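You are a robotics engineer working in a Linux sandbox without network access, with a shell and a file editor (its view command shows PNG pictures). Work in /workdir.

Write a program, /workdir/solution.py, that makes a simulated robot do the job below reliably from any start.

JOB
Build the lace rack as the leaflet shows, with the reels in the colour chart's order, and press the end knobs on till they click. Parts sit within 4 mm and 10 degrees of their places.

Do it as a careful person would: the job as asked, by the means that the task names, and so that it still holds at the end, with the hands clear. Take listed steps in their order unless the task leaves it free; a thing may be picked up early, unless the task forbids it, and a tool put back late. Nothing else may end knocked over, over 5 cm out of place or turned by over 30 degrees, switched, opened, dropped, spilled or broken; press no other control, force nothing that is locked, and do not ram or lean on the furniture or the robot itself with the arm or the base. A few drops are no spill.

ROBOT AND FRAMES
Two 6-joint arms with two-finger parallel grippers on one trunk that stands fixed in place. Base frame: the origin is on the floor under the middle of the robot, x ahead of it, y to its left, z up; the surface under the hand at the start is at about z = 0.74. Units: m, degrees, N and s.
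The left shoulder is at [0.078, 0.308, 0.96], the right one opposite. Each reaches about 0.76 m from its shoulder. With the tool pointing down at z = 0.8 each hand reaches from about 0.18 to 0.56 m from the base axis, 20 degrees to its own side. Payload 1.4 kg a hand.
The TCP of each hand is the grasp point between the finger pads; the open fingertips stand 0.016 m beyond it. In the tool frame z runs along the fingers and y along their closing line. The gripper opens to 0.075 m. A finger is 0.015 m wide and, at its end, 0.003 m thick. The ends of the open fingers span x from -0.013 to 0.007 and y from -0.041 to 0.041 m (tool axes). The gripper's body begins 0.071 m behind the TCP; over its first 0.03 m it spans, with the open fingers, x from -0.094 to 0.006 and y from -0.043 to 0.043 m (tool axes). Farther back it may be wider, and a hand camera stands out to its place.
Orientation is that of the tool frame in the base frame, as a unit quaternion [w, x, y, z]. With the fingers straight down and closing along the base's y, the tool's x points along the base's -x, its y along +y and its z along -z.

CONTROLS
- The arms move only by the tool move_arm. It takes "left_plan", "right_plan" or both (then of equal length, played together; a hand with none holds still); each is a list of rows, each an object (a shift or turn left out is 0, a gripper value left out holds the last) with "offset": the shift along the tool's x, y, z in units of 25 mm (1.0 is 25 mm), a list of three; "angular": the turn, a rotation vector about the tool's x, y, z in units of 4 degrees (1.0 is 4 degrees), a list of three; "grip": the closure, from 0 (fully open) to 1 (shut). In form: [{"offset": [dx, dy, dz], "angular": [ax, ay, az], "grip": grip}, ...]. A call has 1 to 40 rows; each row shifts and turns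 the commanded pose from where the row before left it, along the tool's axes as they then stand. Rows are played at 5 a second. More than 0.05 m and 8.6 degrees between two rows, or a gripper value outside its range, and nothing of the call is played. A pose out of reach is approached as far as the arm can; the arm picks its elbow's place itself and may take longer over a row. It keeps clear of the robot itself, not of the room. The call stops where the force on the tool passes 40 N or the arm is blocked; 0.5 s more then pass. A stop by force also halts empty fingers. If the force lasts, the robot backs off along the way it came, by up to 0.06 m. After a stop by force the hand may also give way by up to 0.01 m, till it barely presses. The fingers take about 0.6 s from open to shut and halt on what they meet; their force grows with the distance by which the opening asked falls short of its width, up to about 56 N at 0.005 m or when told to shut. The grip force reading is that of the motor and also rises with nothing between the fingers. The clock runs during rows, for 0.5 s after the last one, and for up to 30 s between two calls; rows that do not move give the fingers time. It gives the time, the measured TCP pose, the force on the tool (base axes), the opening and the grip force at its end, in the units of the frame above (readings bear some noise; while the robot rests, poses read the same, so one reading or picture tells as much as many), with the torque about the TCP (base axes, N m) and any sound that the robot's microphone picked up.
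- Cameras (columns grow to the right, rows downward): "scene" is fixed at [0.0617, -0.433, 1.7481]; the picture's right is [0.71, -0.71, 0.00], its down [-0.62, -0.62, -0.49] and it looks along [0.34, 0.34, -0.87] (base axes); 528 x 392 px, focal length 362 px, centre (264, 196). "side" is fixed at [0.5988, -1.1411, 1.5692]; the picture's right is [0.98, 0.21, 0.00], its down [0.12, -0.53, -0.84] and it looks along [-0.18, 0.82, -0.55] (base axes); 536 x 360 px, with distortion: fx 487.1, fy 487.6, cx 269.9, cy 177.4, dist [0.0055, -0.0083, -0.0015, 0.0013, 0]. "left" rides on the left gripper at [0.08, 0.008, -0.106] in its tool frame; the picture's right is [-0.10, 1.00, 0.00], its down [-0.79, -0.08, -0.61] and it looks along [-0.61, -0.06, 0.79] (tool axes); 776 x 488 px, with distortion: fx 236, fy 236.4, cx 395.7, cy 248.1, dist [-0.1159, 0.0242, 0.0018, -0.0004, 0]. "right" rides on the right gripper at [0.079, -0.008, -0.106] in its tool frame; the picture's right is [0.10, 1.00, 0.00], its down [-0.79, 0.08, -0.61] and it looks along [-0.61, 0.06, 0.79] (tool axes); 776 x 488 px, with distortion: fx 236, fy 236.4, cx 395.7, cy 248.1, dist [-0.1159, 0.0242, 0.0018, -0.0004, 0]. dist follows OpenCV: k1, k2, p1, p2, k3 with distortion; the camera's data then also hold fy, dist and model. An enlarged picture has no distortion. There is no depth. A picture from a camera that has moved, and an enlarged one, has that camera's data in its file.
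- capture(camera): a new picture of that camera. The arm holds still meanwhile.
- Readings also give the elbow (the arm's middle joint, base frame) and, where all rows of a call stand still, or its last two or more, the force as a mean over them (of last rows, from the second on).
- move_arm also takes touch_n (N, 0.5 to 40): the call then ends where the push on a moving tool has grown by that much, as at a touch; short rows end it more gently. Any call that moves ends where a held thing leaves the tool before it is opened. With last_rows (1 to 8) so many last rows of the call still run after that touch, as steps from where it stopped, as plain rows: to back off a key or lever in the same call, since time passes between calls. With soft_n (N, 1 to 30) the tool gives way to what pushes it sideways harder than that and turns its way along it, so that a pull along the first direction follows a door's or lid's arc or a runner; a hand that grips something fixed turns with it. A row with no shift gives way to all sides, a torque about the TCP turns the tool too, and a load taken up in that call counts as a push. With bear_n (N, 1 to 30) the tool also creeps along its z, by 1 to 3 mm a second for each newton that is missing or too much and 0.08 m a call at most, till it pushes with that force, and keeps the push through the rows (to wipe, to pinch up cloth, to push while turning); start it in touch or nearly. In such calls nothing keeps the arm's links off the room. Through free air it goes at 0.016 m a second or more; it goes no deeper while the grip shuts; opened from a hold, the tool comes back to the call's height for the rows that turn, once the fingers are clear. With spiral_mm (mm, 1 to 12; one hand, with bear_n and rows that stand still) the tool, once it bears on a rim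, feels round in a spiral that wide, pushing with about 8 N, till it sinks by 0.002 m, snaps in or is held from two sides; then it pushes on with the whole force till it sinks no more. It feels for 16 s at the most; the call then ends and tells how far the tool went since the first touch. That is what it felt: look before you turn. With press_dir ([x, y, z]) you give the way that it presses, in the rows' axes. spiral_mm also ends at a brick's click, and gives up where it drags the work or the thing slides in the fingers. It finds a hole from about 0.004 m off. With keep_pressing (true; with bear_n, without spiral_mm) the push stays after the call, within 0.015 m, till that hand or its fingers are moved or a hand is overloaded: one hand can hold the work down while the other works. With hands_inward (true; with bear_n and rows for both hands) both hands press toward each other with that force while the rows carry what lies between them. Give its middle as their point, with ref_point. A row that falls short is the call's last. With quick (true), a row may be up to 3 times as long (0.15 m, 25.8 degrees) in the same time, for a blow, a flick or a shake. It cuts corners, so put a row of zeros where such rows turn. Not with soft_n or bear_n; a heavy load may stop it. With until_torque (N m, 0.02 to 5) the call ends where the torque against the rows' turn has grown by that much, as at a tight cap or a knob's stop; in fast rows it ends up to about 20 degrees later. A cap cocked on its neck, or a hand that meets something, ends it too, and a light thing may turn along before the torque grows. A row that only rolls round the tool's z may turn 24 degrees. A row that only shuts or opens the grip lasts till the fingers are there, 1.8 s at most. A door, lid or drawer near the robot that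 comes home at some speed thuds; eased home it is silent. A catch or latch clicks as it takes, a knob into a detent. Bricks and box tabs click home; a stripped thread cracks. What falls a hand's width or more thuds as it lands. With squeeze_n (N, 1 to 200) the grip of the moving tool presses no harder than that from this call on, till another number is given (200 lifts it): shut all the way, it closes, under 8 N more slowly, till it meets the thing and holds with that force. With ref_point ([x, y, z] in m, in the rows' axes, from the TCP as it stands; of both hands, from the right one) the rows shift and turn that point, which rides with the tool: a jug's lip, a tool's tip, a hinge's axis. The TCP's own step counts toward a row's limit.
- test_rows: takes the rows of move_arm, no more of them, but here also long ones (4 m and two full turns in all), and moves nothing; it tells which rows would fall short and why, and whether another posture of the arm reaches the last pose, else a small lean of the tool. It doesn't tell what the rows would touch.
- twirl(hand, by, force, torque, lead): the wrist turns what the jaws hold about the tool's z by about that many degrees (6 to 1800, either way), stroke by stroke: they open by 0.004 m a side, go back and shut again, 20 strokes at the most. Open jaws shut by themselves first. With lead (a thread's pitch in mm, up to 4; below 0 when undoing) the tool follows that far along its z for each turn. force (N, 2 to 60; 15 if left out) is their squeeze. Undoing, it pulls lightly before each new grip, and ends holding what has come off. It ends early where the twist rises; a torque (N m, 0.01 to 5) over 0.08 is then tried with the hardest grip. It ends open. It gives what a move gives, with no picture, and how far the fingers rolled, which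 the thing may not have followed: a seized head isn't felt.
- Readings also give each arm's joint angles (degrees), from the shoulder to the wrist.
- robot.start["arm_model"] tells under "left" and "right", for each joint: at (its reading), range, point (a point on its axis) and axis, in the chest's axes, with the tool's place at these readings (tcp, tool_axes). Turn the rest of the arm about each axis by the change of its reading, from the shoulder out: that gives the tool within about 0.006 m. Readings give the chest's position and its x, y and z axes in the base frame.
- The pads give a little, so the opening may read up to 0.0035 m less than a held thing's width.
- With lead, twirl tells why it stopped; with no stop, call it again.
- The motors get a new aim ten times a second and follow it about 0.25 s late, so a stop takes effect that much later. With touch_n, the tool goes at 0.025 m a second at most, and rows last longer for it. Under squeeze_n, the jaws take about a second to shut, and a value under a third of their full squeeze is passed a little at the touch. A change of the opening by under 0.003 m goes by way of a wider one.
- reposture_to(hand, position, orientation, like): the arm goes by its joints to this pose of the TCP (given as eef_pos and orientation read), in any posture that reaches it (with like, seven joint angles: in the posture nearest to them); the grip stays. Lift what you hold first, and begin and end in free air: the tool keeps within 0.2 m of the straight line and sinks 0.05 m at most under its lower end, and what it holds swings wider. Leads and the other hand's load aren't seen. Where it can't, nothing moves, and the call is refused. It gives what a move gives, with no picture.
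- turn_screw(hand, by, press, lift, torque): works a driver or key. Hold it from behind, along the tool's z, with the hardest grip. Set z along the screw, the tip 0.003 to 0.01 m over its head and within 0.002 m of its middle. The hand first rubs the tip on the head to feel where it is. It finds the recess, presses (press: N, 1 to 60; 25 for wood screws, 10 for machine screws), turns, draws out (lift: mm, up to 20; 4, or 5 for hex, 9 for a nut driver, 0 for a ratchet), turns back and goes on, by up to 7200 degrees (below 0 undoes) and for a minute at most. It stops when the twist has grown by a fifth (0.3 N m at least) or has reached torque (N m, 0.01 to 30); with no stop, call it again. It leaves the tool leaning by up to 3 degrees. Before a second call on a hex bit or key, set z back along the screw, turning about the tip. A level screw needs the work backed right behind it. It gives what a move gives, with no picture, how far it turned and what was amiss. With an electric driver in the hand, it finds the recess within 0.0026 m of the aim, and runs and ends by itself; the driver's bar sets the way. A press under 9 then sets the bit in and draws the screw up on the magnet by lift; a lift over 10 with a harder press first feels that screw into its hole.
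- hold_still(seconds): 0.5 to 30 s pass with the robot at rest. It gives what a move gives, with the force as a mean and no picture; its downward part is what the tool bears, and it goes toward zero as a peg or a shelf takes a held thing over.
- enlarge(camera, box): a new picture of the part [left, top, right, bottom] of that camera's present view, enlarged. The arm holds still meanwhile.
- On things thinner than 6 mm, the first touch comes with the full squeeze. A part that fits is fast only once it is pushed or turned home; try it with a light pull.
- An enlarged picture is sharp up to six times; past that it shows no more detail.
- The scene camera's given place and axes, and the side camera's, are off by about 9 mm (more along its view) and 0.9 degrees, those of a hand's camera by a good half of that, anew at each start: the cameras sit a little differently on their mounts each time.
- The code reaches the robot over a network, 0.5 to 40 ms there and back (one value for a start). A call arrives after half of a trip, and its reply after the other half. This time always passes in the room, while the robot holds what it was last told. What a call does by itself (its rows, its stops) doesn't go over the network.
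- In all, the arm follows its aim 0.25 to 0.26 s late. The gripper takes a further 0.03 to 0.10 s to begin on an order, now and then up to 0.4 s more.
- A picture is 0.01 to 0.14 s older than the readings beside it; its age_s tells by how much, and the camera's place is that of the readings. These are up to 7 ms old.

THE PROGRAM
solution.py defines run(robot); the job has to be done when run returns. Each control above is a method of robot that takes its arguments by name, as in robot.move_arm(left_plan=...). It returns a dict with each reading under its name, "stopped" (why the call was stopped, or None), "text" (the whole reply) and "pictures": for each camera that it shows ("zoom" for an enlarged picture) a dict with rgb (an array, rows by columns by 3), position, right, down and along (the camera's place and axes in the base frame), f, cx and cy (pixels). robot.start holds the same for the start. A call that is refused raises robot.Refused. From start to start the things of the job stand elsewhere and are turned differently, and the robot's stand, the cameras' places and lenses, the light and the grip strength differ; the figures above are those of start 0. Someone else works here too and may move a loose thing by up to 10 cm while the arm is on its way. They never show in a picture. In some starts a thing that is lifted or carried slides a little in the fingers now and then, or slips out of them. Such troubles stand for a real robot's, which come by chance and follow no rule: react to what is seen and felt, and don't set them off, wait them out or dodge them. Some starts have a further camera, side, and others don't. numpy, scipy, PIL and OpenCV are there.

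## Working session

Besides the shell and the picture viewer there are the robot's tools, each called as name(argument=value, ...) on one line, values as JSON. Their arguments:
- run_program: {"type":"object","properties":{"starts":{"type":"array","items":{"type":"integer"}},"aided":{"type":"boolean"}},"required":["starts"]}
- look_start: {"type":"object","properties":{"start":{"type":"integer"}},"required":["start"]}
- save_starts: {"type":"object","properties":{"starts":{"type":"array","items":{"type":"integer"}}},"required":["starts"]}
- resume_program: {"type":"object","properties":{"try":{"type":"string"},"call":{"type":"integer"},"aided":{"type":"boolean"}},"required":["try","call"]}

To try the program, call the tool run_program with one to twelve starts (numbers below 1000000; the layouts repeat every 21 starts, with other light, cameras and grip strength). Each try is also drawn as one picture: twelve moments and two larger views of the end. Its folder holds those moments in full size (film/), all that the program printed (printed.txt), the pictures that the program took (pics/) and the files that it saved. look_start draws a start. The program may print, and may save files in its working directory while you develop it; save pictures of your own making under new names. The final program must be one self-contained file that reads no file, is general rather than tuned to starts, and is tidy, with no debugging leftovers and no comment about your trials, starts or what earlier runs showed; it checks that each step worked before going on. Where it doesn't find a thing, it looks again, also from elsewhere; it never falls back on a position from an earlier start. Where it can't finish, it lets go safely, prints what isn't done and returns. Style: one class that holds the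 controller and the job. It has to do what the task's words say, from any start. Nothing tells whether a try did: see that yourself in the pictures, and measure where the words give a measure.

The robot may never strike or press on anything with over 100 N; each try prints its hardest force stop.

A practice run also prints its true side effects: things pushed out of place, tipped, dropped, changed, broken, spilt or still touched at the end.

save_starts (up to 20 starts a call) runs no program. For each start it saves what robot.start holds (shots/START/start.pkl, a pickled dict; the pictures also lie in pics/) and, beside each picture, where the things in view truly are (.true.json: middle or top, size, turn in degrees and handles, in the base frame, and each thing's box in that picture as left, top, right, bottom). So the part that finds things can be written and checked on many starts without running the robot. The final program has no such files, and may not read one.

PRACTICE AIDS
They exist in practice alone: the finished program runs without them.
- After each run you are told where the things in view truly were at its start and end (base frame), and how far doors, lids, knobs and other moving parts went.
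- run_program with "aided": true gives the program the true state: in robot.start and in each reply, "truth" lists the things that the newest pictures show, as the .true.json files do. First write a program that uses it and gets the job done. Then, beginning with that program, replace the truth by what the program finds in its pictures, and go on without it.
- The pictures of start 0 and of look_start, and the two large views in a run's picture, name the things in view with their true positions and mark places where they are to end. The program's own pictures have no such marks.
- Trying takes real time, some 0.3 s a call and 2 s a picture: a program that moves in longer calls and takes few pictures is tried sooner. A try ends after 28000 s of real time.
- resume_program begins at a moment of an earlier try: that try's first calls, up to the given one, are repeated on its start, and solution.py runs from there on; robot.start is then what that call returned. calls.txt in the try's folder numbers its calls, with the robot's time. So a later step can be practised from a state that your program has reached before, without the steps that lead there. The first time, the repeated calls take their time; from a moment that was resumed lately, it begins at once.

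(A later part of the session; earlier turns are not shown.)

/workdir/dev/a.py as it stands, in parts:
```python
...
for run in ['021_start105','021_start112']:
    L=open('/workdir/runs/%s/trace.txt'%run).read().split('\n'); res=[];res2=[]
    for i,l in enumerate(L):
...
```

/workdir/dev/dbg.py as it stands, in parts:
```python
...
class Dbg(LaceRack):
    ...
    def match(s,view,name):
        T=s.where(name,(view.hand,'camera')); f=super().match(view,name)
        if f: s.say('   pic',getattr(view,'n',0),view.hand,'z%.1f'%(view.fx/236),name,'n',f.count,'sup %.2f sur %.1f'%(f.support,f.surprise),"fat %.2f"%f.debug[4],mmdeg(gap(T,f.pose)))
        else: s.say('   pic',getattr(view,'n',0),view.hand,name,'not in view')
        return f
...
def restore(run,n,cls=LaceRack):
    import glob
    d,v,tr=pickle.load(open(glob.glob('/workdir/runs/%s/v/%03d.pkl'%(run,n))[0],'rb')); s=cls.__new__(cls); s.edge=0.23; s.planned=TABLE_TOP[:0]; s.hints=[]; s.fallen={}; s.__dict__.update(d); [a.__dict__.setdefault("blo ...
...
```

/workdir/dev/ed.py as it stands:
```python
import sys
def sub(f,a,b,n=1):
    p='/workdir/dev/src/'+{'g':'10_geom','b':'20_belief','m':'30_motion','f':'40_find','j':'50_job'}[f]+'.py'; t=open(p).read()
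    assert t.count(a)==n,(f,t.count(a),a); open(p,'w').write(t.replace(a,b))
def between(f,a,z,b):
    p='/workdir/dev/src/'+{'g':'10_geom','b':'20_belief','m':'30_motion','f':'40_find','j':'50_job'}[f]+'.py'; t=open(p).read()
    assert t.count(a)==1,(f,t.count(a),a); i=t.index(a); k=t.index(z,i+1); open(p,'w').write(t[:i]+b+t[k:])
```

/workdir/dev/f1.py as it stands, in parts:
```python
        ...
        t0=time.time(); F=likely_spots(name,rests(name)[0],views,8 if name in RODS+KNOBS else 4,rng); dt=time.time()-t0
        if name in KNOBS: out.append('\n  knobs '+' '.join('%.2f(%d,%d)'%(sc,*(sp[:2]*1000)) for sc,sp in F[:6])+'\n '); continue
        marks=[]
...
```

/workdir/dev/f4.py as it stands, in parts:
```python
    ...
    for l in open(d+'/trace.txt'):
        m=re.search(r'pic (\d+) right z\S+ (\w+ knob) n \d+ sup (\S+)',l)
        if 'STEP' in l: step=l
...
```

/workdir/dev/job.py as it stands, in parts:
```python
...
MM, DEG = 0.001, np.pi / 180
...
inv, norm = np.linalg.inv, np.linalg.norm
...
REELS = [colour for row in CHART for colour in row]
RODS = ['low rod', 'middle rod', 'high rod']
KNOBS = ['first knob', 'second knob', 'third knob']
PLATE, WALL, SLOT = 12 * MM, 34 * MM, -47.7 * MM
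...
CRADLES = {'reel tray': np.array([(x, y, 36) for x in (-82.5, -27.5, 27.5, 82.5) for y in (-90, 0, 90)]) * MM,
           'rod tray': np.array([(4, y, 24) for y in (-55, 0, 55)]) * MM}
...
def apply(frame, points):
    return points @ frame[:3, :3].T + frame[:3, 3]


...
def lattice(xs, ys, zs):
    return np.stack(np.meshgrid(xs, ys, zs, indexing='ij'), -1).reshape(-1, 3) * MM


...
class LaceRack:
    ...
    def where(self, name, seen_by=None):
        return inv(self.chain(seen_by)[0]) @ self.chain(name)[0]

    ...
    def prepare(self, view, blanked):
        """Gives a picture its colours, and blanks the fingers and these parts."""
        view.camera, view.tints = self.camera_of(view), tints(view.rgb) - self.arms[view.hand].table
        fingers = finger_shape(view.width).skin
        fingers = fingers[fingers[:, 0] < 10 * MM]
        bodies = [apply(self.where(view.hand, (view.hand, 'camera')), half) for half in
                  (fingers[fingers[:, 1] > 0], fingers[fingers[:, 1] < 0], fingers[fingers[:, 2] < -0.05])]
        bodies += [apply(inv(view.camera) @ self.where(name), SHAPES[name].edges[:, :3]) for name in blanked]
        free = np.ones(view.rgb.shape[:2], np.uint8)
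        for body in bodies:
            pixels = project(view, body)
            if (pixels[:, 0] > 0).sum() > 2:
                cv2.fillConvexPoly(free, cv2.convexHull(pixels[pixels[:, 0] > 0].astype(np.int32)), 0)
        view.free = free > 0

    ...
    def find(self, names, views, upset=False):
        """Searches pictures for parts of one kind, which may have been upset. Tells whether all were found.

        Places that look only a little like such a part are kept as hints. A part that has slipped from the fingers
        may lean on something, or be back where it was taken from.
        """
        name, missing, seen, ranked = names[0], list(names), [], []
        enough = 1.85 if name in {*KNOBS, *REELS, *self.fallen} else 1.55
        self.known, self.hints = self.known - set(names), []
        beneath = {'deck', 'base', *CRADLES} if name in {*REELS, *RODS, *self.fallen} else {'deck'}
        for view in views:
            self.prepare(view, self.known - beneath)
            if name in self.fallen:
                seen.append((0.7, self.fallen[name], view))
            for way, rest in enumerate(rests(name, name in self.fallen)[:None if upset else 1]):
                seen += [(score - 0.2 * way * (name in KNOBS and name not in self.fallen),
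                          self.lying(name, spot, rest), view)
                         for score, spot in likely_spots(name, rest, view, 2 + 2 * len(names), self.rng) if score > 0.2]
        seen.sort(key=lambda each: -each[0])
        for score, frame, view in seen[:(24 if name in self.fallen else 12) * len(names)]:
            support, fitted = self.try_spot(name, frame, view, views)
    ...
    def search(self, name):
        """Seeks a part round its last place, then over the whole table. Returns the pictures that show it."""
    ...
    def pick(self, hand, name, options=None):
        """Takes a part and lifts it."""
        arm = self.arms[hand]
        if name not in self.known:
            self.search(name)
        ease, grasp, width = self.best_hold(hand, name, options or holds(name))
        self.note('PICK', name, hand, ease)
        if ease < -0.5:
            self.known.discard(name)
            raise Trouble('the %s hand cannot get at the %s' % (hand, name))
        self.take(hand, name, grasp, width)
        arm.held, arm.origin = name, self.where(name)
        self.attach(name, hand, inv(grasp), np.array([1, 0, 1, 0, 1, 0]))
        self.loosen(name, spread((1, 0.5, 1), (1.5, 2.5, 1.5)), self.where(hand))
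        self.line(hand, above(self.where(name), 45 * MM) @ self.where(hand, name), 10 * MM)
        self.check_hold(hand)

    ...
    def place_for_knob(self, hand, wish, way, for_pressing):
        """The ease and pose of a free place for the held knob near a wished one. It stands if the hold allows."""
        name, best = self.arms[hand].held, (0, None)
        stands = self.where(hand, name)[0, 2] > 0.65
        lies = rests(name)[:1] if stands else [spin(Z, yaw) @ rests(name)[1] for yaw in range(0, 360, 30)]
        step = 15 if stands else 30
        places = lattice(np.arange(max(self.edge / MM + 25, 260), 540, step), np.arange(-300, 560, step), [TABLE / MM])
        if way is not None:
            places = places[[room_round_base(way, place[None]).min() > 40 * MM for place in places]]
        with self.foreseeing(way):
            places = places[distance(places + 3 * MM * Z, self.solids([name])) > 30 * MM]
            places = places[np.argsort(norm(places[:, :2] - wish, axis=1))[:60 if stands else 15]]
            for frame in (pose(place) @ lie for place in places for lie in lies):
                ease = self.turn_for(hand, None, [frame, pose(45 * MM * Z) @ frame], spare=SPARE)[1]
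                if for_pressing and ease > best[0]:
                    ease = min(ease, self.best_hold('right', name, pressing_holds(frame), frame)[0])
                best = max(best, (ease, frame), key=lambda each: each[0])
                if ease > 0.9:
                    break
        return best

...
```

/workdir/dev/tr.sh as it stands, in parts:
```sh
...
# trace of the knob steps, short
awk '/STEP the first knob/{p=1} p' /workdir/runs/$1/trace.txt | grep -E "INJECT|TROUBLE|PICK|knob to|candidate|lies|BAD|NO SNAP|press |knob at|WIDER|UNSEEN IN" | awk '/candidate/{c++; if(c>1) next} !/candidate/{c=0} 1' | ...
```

```bash
cd /workdir/dev; cat > p6.py <<'EOF'
from ed import *
sub('f','''"""Gives a picture its colours, and blanks the fingers and these parts."""''','''"""Gives a picture its colours, and blanks the fingers, these parts and the walls of the base's slot."""''')
sub('f','''        free = np.ones(view.rgb''','''        if 'base' in self.known:
            walls = SLOT * X + lattice((-28, 28), (-127, 127), (12, 36))
            bodies.append(apply(inv(view.camera) @ self.where('base'), walls))
        free = np.ones(view.rgb''')
sub('f','''        beneath = {'deck', 'base', *CRADLES} if name in {*REELS, *RODS, *self.fallen} else {'deck'}
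''','''        beneath = {'deck', 'base', *CRADLES} if name in {*REELS, *RODS, *self.fallen} else {'deck'}
        if name in KNOBS:
            beneath -= set(CRADLES)
''')
sub('j',"self.arms[hand].held, (0, None)","self.arms[hand].held, (-0.5, None)")
sub('j',"        if ease < -0.5:\n","        if ease < (-0.2 if name in self.fallen else -0.5):\n")
EOF
python3 p6.py; python3 build.py check; cat > f5.py <<'EOF'
from dbg import *
import re,sys
class O(LaceRack):
    def note(s,*w):
        if w[0]=='  candidate': s.c.append(w)
for st in sys.argv[1:]:
    run='038_start'+st; lines=open('/workdir/runs/%s/trace.txt'%run).read().split('STEP the first knob',1)[1].split('\n')
    pics=set(); prev=False; done=0; lastcall=None
    for l in lines:
        m=re.match(r' *(\d+) +(\d+) +pic (\d+) \w+ (?:z\S+ )?(\w+ knob)',l)
        if m:
            if m[2]!=lastcall: pics=set()
            lastcall=m[2]; pics.add(int(m[3]))
        c='candidate' in l
        if c and not prev and pics:
            k=re.search(r'(\w+ knob)',l)[1]; s,_,_=restore(run,max(pics),O); s.c=[]
            views=[restore(run,n)[1] for n in sorted(pics)]
            ok=s.find([k],views,upset=True)
            print(st,l[:9],sorted(pics),'old',' '.join(l.split()[5:9]),'| new',ok,(s.where(k)[:3,3]/MM).round() if ok else '', ' '.join('%.2f(%d,%d)'%(w[2],*w[3][:2]) for w in s.c[:3]),flush=True)
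            done+=1
            if done>7: break
        prev=c or (prev and 'pic' in l and False)
EOF
(PYTHONPATH=.:$PYTHONPATH timeout 500 python3 f5.py 259 260 261 > /tmp/ma.txt 2>&1 & PYTHONPATH=.:$PYTHONPATH timeout 500 python3 f5.py 262 264 265 > /tmp/mb.txt 2>&1; wait); cat /tmp/ma.txt /tmp/mb.txt | cut -c1-170
```

```text
259   518 359 [106, 107, 108] old 2.1462 [271.2 -61.4 74.8] | new True [271. -61. 762.] 2.15(271,-61) 1.96(271,-60) 1.85(270,-61)
259   518 359 [106, 107, 108] old 1.8545 [ 270.6 -61.6 | new True [271. -61. 762.] 2.15(271,-61) 1.96(271,-60) 1.85(270,-61)
259   745 423 [124, 125, 126] old 2.0840 [ 336.6 -185. | new True [ 335. -185.  749.] 2.20(335,-185) 2.11(336,-184) 2.03(335,-184)
259   745 423 [124, 125, 126] old 2.0495 [283.6 65.1 77.5] | new True [ 335. -185.  749.] 2.20(335,-185) 2.11(336,-184) 2.03(335,-184)
259   934 504 [146, 147, 148] old 1.7629 [462.9 -8.1 -1.1] | new False  1.76(462,-8) 1.75(691,-127) 1.74(461,-8)
259   958 514 [149, 150, 151, 152] old 1.9250 [ 734.5 128.5 | new False  1.83(734,128) 1.61(679,284) 1.60(679,284)
259   980 522 [153, 154, 155] old 1.7110 [790.2 121. -39.4] | new False  1.67(734,115) 1.66(666,133) 1.65(750,-23)
259  1000 530 [156, 157, 158] old 1.8182 [ 692.1 -131.7 | new False  1.84(763,-38) 1.82(691,-131) 1.77(758,-34)
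260   465 331 [96, 97, 98] old 2.1373 [275.9 349.1 41.6] | new True [276. 349. 750.] 2.14(275,349) 2.13(275,349) 2.10(276,348)
260   465 331 [96, 97, 98] old 2.1303 [276. 349.1 40.3] | new True [276. 349. 750.] 2.14(275,349) 2.13(275,349) 2.10(276,348)
260   507 351 [102, 103, 104] old 2.0191 [578. 100. -3.9] | new False  1.85(582,99) 1.81(582,98) 1.80(574,101)
260   507 351 [102, 103, 104] old 1.8105 [582.6 98.9 -0.3] | new False  1.85(582,99) 1.81(582,98) 1.80(574,101)
260   577 377 [110, 111, 112] old 2.0852 [329.7 137.6 127.3] | new True [330. 138. 751.] 2.10(329,137) 2.06(329,137) 2.04(329,135)
260   577 377 [110, 111, 112] old 2.0622 [329.8 137.6 111.8] | new True [330. 138. 751.] 2.10(329,137) 2.06(329,137) 2.04(329,135)
260   732 446 [128, 129, 130] old 1.9007 [303.9 84.2 173.5] | new False  1.61(686,-77) 1.52(687,-78) 1.45(688,-74)
260   732 446 [128, 129, 130] old 1.8898 [304.9 82.3 -21.4] | new False  1.61(686,-77) 1.52(687,-78) 1.45(688,-74)
261   567 385 [112, 113, 114] old 2.0869 [ 314.8 85.6 | new True [278. -44. 766.] 1.90(278,-43) 1.82(281,-41) 1.79(280,-44)
261   567 385 [112, 113, 114] old 2.0414 [311.5 86.7 134.5] | new True [278. -44. 766.] 1.90(278,-43) 1.82(281,-41) 1.79(280,-44)
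261   614 399 [117, 118, 119] old 1.8689 [282.7 -49.5 -79.4] | new True [266. -49. 763.] 1.86(282,-49) 1.69(675,122) 1.68(677,122)
261   614 399 [117, 118, 119] old 1.7445 [296.6 51.1 161.7] | new True [266. -49. 763.] 1.86(282,-49) 1.69(675,122) 1.68(677,122)
261   875 522 [151, 152, 153] old 1.8180 [313.5 89.7 -18.7] | new False  1.75(382,-49) 1.65(381,-52) 1.59(415,-18)
261   899 532 [154, 155, 156, 157] old 2.1433 [303. 48.4 72.4] | new True [667. 118. 754.] 2.11(663,118) 2.10(664,118) 1.72(639,274)
261   899 532 [154, 155, 156, 157] old 1.9407 [666.6 117.9 71.1] | new True [667. 118. 754.] 2.11(663,118) 2.10(664,118) 1.72(639,274)
261   926 540 [158, 159, 160] old 1.6564 [ 611.7 127.4 | new False  1.67(614,123) 1.60(393,135) 1.60(393,135)
262   502 335 [94, 95, 96] old 1.7357 [319.9 87.2 115.8] | new False  1.93(311,-154) 1.86(310,-154) 1.37(500,-221)
262   525 345 [97, 98, 99, 100] old 1.8528 [407.7 15.2 -85.2] | new False  2.10(312,-160) 1.82(313,-160) 1.72(311,-155)
262   547 353 [101, 102, 103] old 1.6339 [734.2 65.4 5.1] | new False  1.62(734,65) 1.61(736,67) 1.53(734,67)
262   569 361 [104, 105, 106] old 1.7324 [346.5 37.7 164.3] | new False  1.99(311,-154) 1.94(310,-157) 1.93(311,-157)
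262   591 369 [107, 108, 109] old 2.2535 [309.5 62.7 160.1] | new False  2.09(310,-156) 2.00(311,-157) 1.96(311,-157)
262   614 379 [110, 111, 112, 113] old 1.8332 [325.5 97.6 -72.2] | new False  2.00(311,-155) 1.95(311,-155) 1.83(325,97)
262   636 387 [114, 115, 116] old 1.6000 [277.3 141.9 10.1] | new False  1.60(277,141) 1.60(277,141) 1.60(277,141)
262   660 395 [117, 118, 119] old 1.8495 [532.3 -29.8 156.4] | new False  1.61(520,-26) 1.61(386,-4) 1.60(277,141)
264   482 324 [95, 96, 97] old 1.9834 [417.6 135.5 94.4] | new True [418. 136. 750.] 1.99(417,135) 1.98(417,135) 1.97(417,136)
264   482 324 [95, 96, 97] old 1.9804 [417.6 135.5 116.7] | new True [418. 136. 750.] 1.99(417,135) 1.98(417,135) 1.97(417,136)
264   590 386 [112, 113, 114] old 2.0021 [323.3 -40.6 79.2] | new True [323. -41. 763.] 2.00(323,-40) 1.87(323,-40) 1.74(322,-40)
264   590 386 [112, 113, 114] old 1.8719 [323.9 -40.3 73.6] | new True [323. -41. 763.] 2.00(323,-40) 1.87(323,-40) 1.74(322,-40)
264   713 448 [129, 130, 131] old 1.9692 [300.2 79.8 172.8] | new False  1.39(482,297) 1.25(655,-105) 1.22(337,-216)
264   736 458 [132, 133, 134, 135] old 1.9781 [711.2 330.8 97.8] | new False  1.71(716,334) 1.38(706,403) 1.31(683,426)
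264   758 466 [136, 137, 138] old 1.8896 [ 611.5 -341.4 | new False  1.65(558,326) 1.60(482,297) 1.59(482,297)
264   758 466 [136, 137, 138] old 1.7693 [ 509.2 -157.4 | new False  1.65(558,326) 1.60(482,297) 1.59(482,297)
265   496 324 [99, 100, 101] old 2.0473 [289.6 -63.8 -89.2] | new True [289. -64. 747.] 2.04(289,-63) 2.04(288,-64) 2.02(289,-64)
265   496 324 [99, 100, 101] old 2.0365 [ 289. -64.2 | new True [289. -64. 747.] 2.04(289,-63) 2.04(288,-64) 2.02(289,-64)
265   521 332 [102, 103, 104] old 2.0902 [ 289.5 -65.5 | new True [290. -65. 751.] 2.09(289,-65) 2.00(288,-63) 1.98(289,-63)
265   521 332 [102, 103, 104] old 2.0004 [ 288.9 -63.7 | new True [290. -65. 751.] 2.09(289,-65) 2.00(288,-63) 1.98(289,-63)
265   804 473 [140, 141, 142] old 2.0925 [269.3 143.8 -53.7] | new False  1.65(377,7) 1.64(377,7) 1.56(376,15)
265   828 483 [143, 144, 145, 146] old 2.0363 [655.3 234.8 82.7] | new True [377.   4. 761.] 2.00(377,3) 1.81(379,3) 1.77(605,241)
265   828 483 [143, 144, 145, 146] old 2.0020 [377.5 3.5 -31.5] | new True [377.   4. 761.] 2.00(377,3) 1.81(379,3) 1.77(605,241)
265   875 497 [149, 150, 151] old 1.8648 [642. 214.5 89.1] | new True [642. 214. 748.] 1.87(641,214) 1.69(639,210) 1.67(643,213)
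```

```bash
cd /workdir/runs; grep -n -B14 -A8 "TROUBLE the upright" 038_start259/trace.txt | grep -v " pic " | cut -c1-260; echo; grep -B8 -A3 "TROUBLE the upright" 025_start200/trace.txt | grep -v " pic " | cut -c1-260
```

```text
318-   39  30 STEP the upright
319-   39  30 WAY 16 [348.3 -47.1 178.8] [410.  -20.  -97.5]
320-   39  30 DRAG left 16 16
323-   78  36 at grasp base [-0.1 -0.7 -0.  -0.2  0.   0.1]
324-   82  38   dragged [-18.9 -23.6  31.7] [-7.4 -5.7  6.6] 7.3291 [ 0.  -0.   5.2  0.7  0.2 -0. ] [12.5, 0.7, -9.4] 0.0546 [-47469.8  50929.8  76780.    1933.5    603.7   1670.9]
325-   85  39   dragged [-7.4 -5.7 35.4] [ 0.9 -0.5  8.7] 8.3310 [ 0.   0.   6.2  0.7 -0.7  0. ] [2.8, -0.3, -7.5] 0.0552 [-47875.6  48226.7  81939.    1724.3    428.6    863.2]
326-   88  40   dragged [-9.1 -0.5 37.5] [1.6 2.8 8.3] 9.2492 [-0.  -0.   7.1  1.  -1.3  0. ] [7.1, -2.2, -10.8] 0.0554 [-48785.2  44257.3  89427.9   1462.8    203.3    -36.4]
327-   92  41   dragged [21.6 22.8 37.1] [1.3 7.8 7.6] 10.4505 [ 0.   0.   7.7  1.3 -1.   0. ] [-4.0, -7.3, -4.3] 0.0553 [-46061.5  41908.9  93532.2   1357.1    -28.9   -724. ]
328-   94  42   dragged [21.3 17.8 22. ] [3.6 5.5 6.1] 11.4979 [ 0.   0.   8.2  0.5 -1.2  0. ] [-14.3, 2.2, -8.8] 0.0545 [-43433.8  42029.2  93097.3   1439.3    -99.5  -1040.6]
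329-   96  43   dragged [23.6 15.5 20.5] [2.8 2.7 4.1] 12.1627 [ 0.   0.   9.   0.2 -0.7  0. ] [-14.3, 0.8, -6.0] 0.0536 [-40896.4  42328.4  92137.2   1529.7   -209.5  -1366.4]
330-   99  44   >> ['stops so far: 1', 'stopped in row 7 (left hand): the arm was blocked; the commanded pose is now the measured one']
331-   99  44 RESYNC left [-38840.2  43633.1  89789.7   1672.5   -240.1  -1603. ] [ 4384.5 -3286.7 -3445.3  -622.8  -639.8  -446.3]
332:   99  44 TROUBLE the upright the arm stopped: stopped in row 7 (left hand): the arm was blocked; the commanded pose is now the measured one
333-  100  45   >> ['stops so far: 1']
334-  101  46   >> ['stops so far: 1']
335-  106  47   >> ['stops so far: 1']
336-  106  47 ASTRAY left [ -680.5  4444.9 -2978.    -13.6   -39.9    51.6]
337-  107  48   >> ['stops so far: 1']
338-  107  48 STEP the upright
339-  107  48 WAY 1 [ 392.4  -24.1 -101. ] [ 392.4  -24.1 -101. ]
340-  107  48 later first knob 1.4199
```

```bash
cd /workdir/runs; for s in 265 266; do awk '/STEP the last/{p=1} p' 038_start$s/trace.txt | grep -E "finish|right z|UNSEEN" | cut -c1-130; done; cd ../dev; python3 build.py final; awk 'length>120' ../solution.py; python3 -m pyflakes ../solution.py 2>&1 | head; diff solution_030_final.py ../solution.py | grep -c '^[<>]'; wc -l ../solution.py
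```

```text
 1362 721    pic 215 right z2.3 upright n 55 sup 0.73 sur 0.9 fat -0.08 [-0.7 -1.1  0.9 -0.1 -0.   0. ]
 1362 721   finish first knob 15 0.8004
 1362 721    pic 215 right z2.3 first knob n 80 sup 0.67 sur 0.4 fat 0.04 [-0.3  0.1  0.2 -0.  -0.1 -0.1]
 1362 721    pic 215 right z2.3 green n 87 sup 0.77 sur 0.4 fat 0.13 [ 0.1 -0.1 -0.1  0.  -0.  -0.1]
 1362 722    pic 216 right z2.8 upright n 55 sup 0.70 sur 0.6 fat -0.06 [ 0.  -0.1  0.2 -0.  -0.1 -0. ]
 1362 722   finish second knob 14 0.8420
 1362 722    pic 216 right z2.8 second knob n 80 sup 0.66 sur 0.8 fat 0.07 [-0.3 -0.3 -0.5  0.   0.1 -0. ]
 1362 722    pic 216 right z2.8 pink n 96 sup 0.75 sur 0.6 fat 0.02 [-0.   0.2 -0.3  0.   0.1 -0.2]
 1362 723    pic 217 right z2.8 upright n 55 sup 0.69 sur 0.5 fat -0.05 [-0.  -0.1  0.1 -0.  -0.1 -0. ]
 1362 723   finish third knob 15 0.8457
 1362 723    pic 217 right z2.8 third knob n 78 sup 0.74 sur 1.4 fat -0.03 [ 0.7  0.   0.6 -0.   0.4  0. ]
 1362 723    pic 217 right z2.8 grey n 58 sup 0.81 sur 0.7 fat -0.22 [-0.3  0.  -0.   0.   0.1 -0.1]
 1439 720    pic 210 right z2.5 upright n 52 sup 0.74 sur 0.7 fat -0.15 [-0.8 -0.7  0.6 -0.   0.1  0.1]
 1439 720   finish first knob 14 0.8166
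 1439 720    pic 210 right z2.5 first knob n 81 sup 0.68 sur 1.0 fat 0.08 [-0.4 -0.3 -0.7  0.   0.2  0.2]
 1439 720    pic 210 right z2.5 green n 87 sup 0.70 sur 0.7 fat 0.13 [-0.3  0.  -0.2  0.  -0.3 -0.2]
 1439 721    pic 211 right z3.2 upright n 52 sup 0.72 sur 0.5 fat -0.05 [ 0.1 -0.1  0.1 -0.1  0.  -0. ]
 1439 721   finish second knob 14 0.8500
 1439 721    pic 211 right z3.2 second knob n 81 sup 0.65 sur 0.6 fat 0.12 [-0.2  0.2 -0.1 -0.   0.2 -0.3]
 1439 721    pic 211 right z3.2 pink n 94 sup 0.72 sur 0.6 fat 0.10 [ 0.   0.1 -0.2  0.   0.3  0.1]
 1439 722    pic 212 right z3.2 upright n 52 sup 0.72 sur 0.3 fat -0.04 [ 0.1 -0.1  0.1 -0.  -0.  -0. ]
 1439 722   finish third knob 15 0.8829
 1439 722    pic 212 right z3.2 third knob n 81 sup 0.72 sur 0.6 fat -0.02 [ 0.4  0.1 -0.   0.   0.2  0.1]
 1439 722    pic 212 right z3.2 grey n 81 sup 0.74 sur 0.9 fat 0.05 [-0.4  0.4 -0.2 -0.   0.4  0.2]
python3.13: No module named pyflakes
189
1995 ../solution.py
```

```bash
cd /workdir/dev; cp -r src src_039; python3 build.py dev; grep -c Faulty ../solution.py
```

```text
0
```

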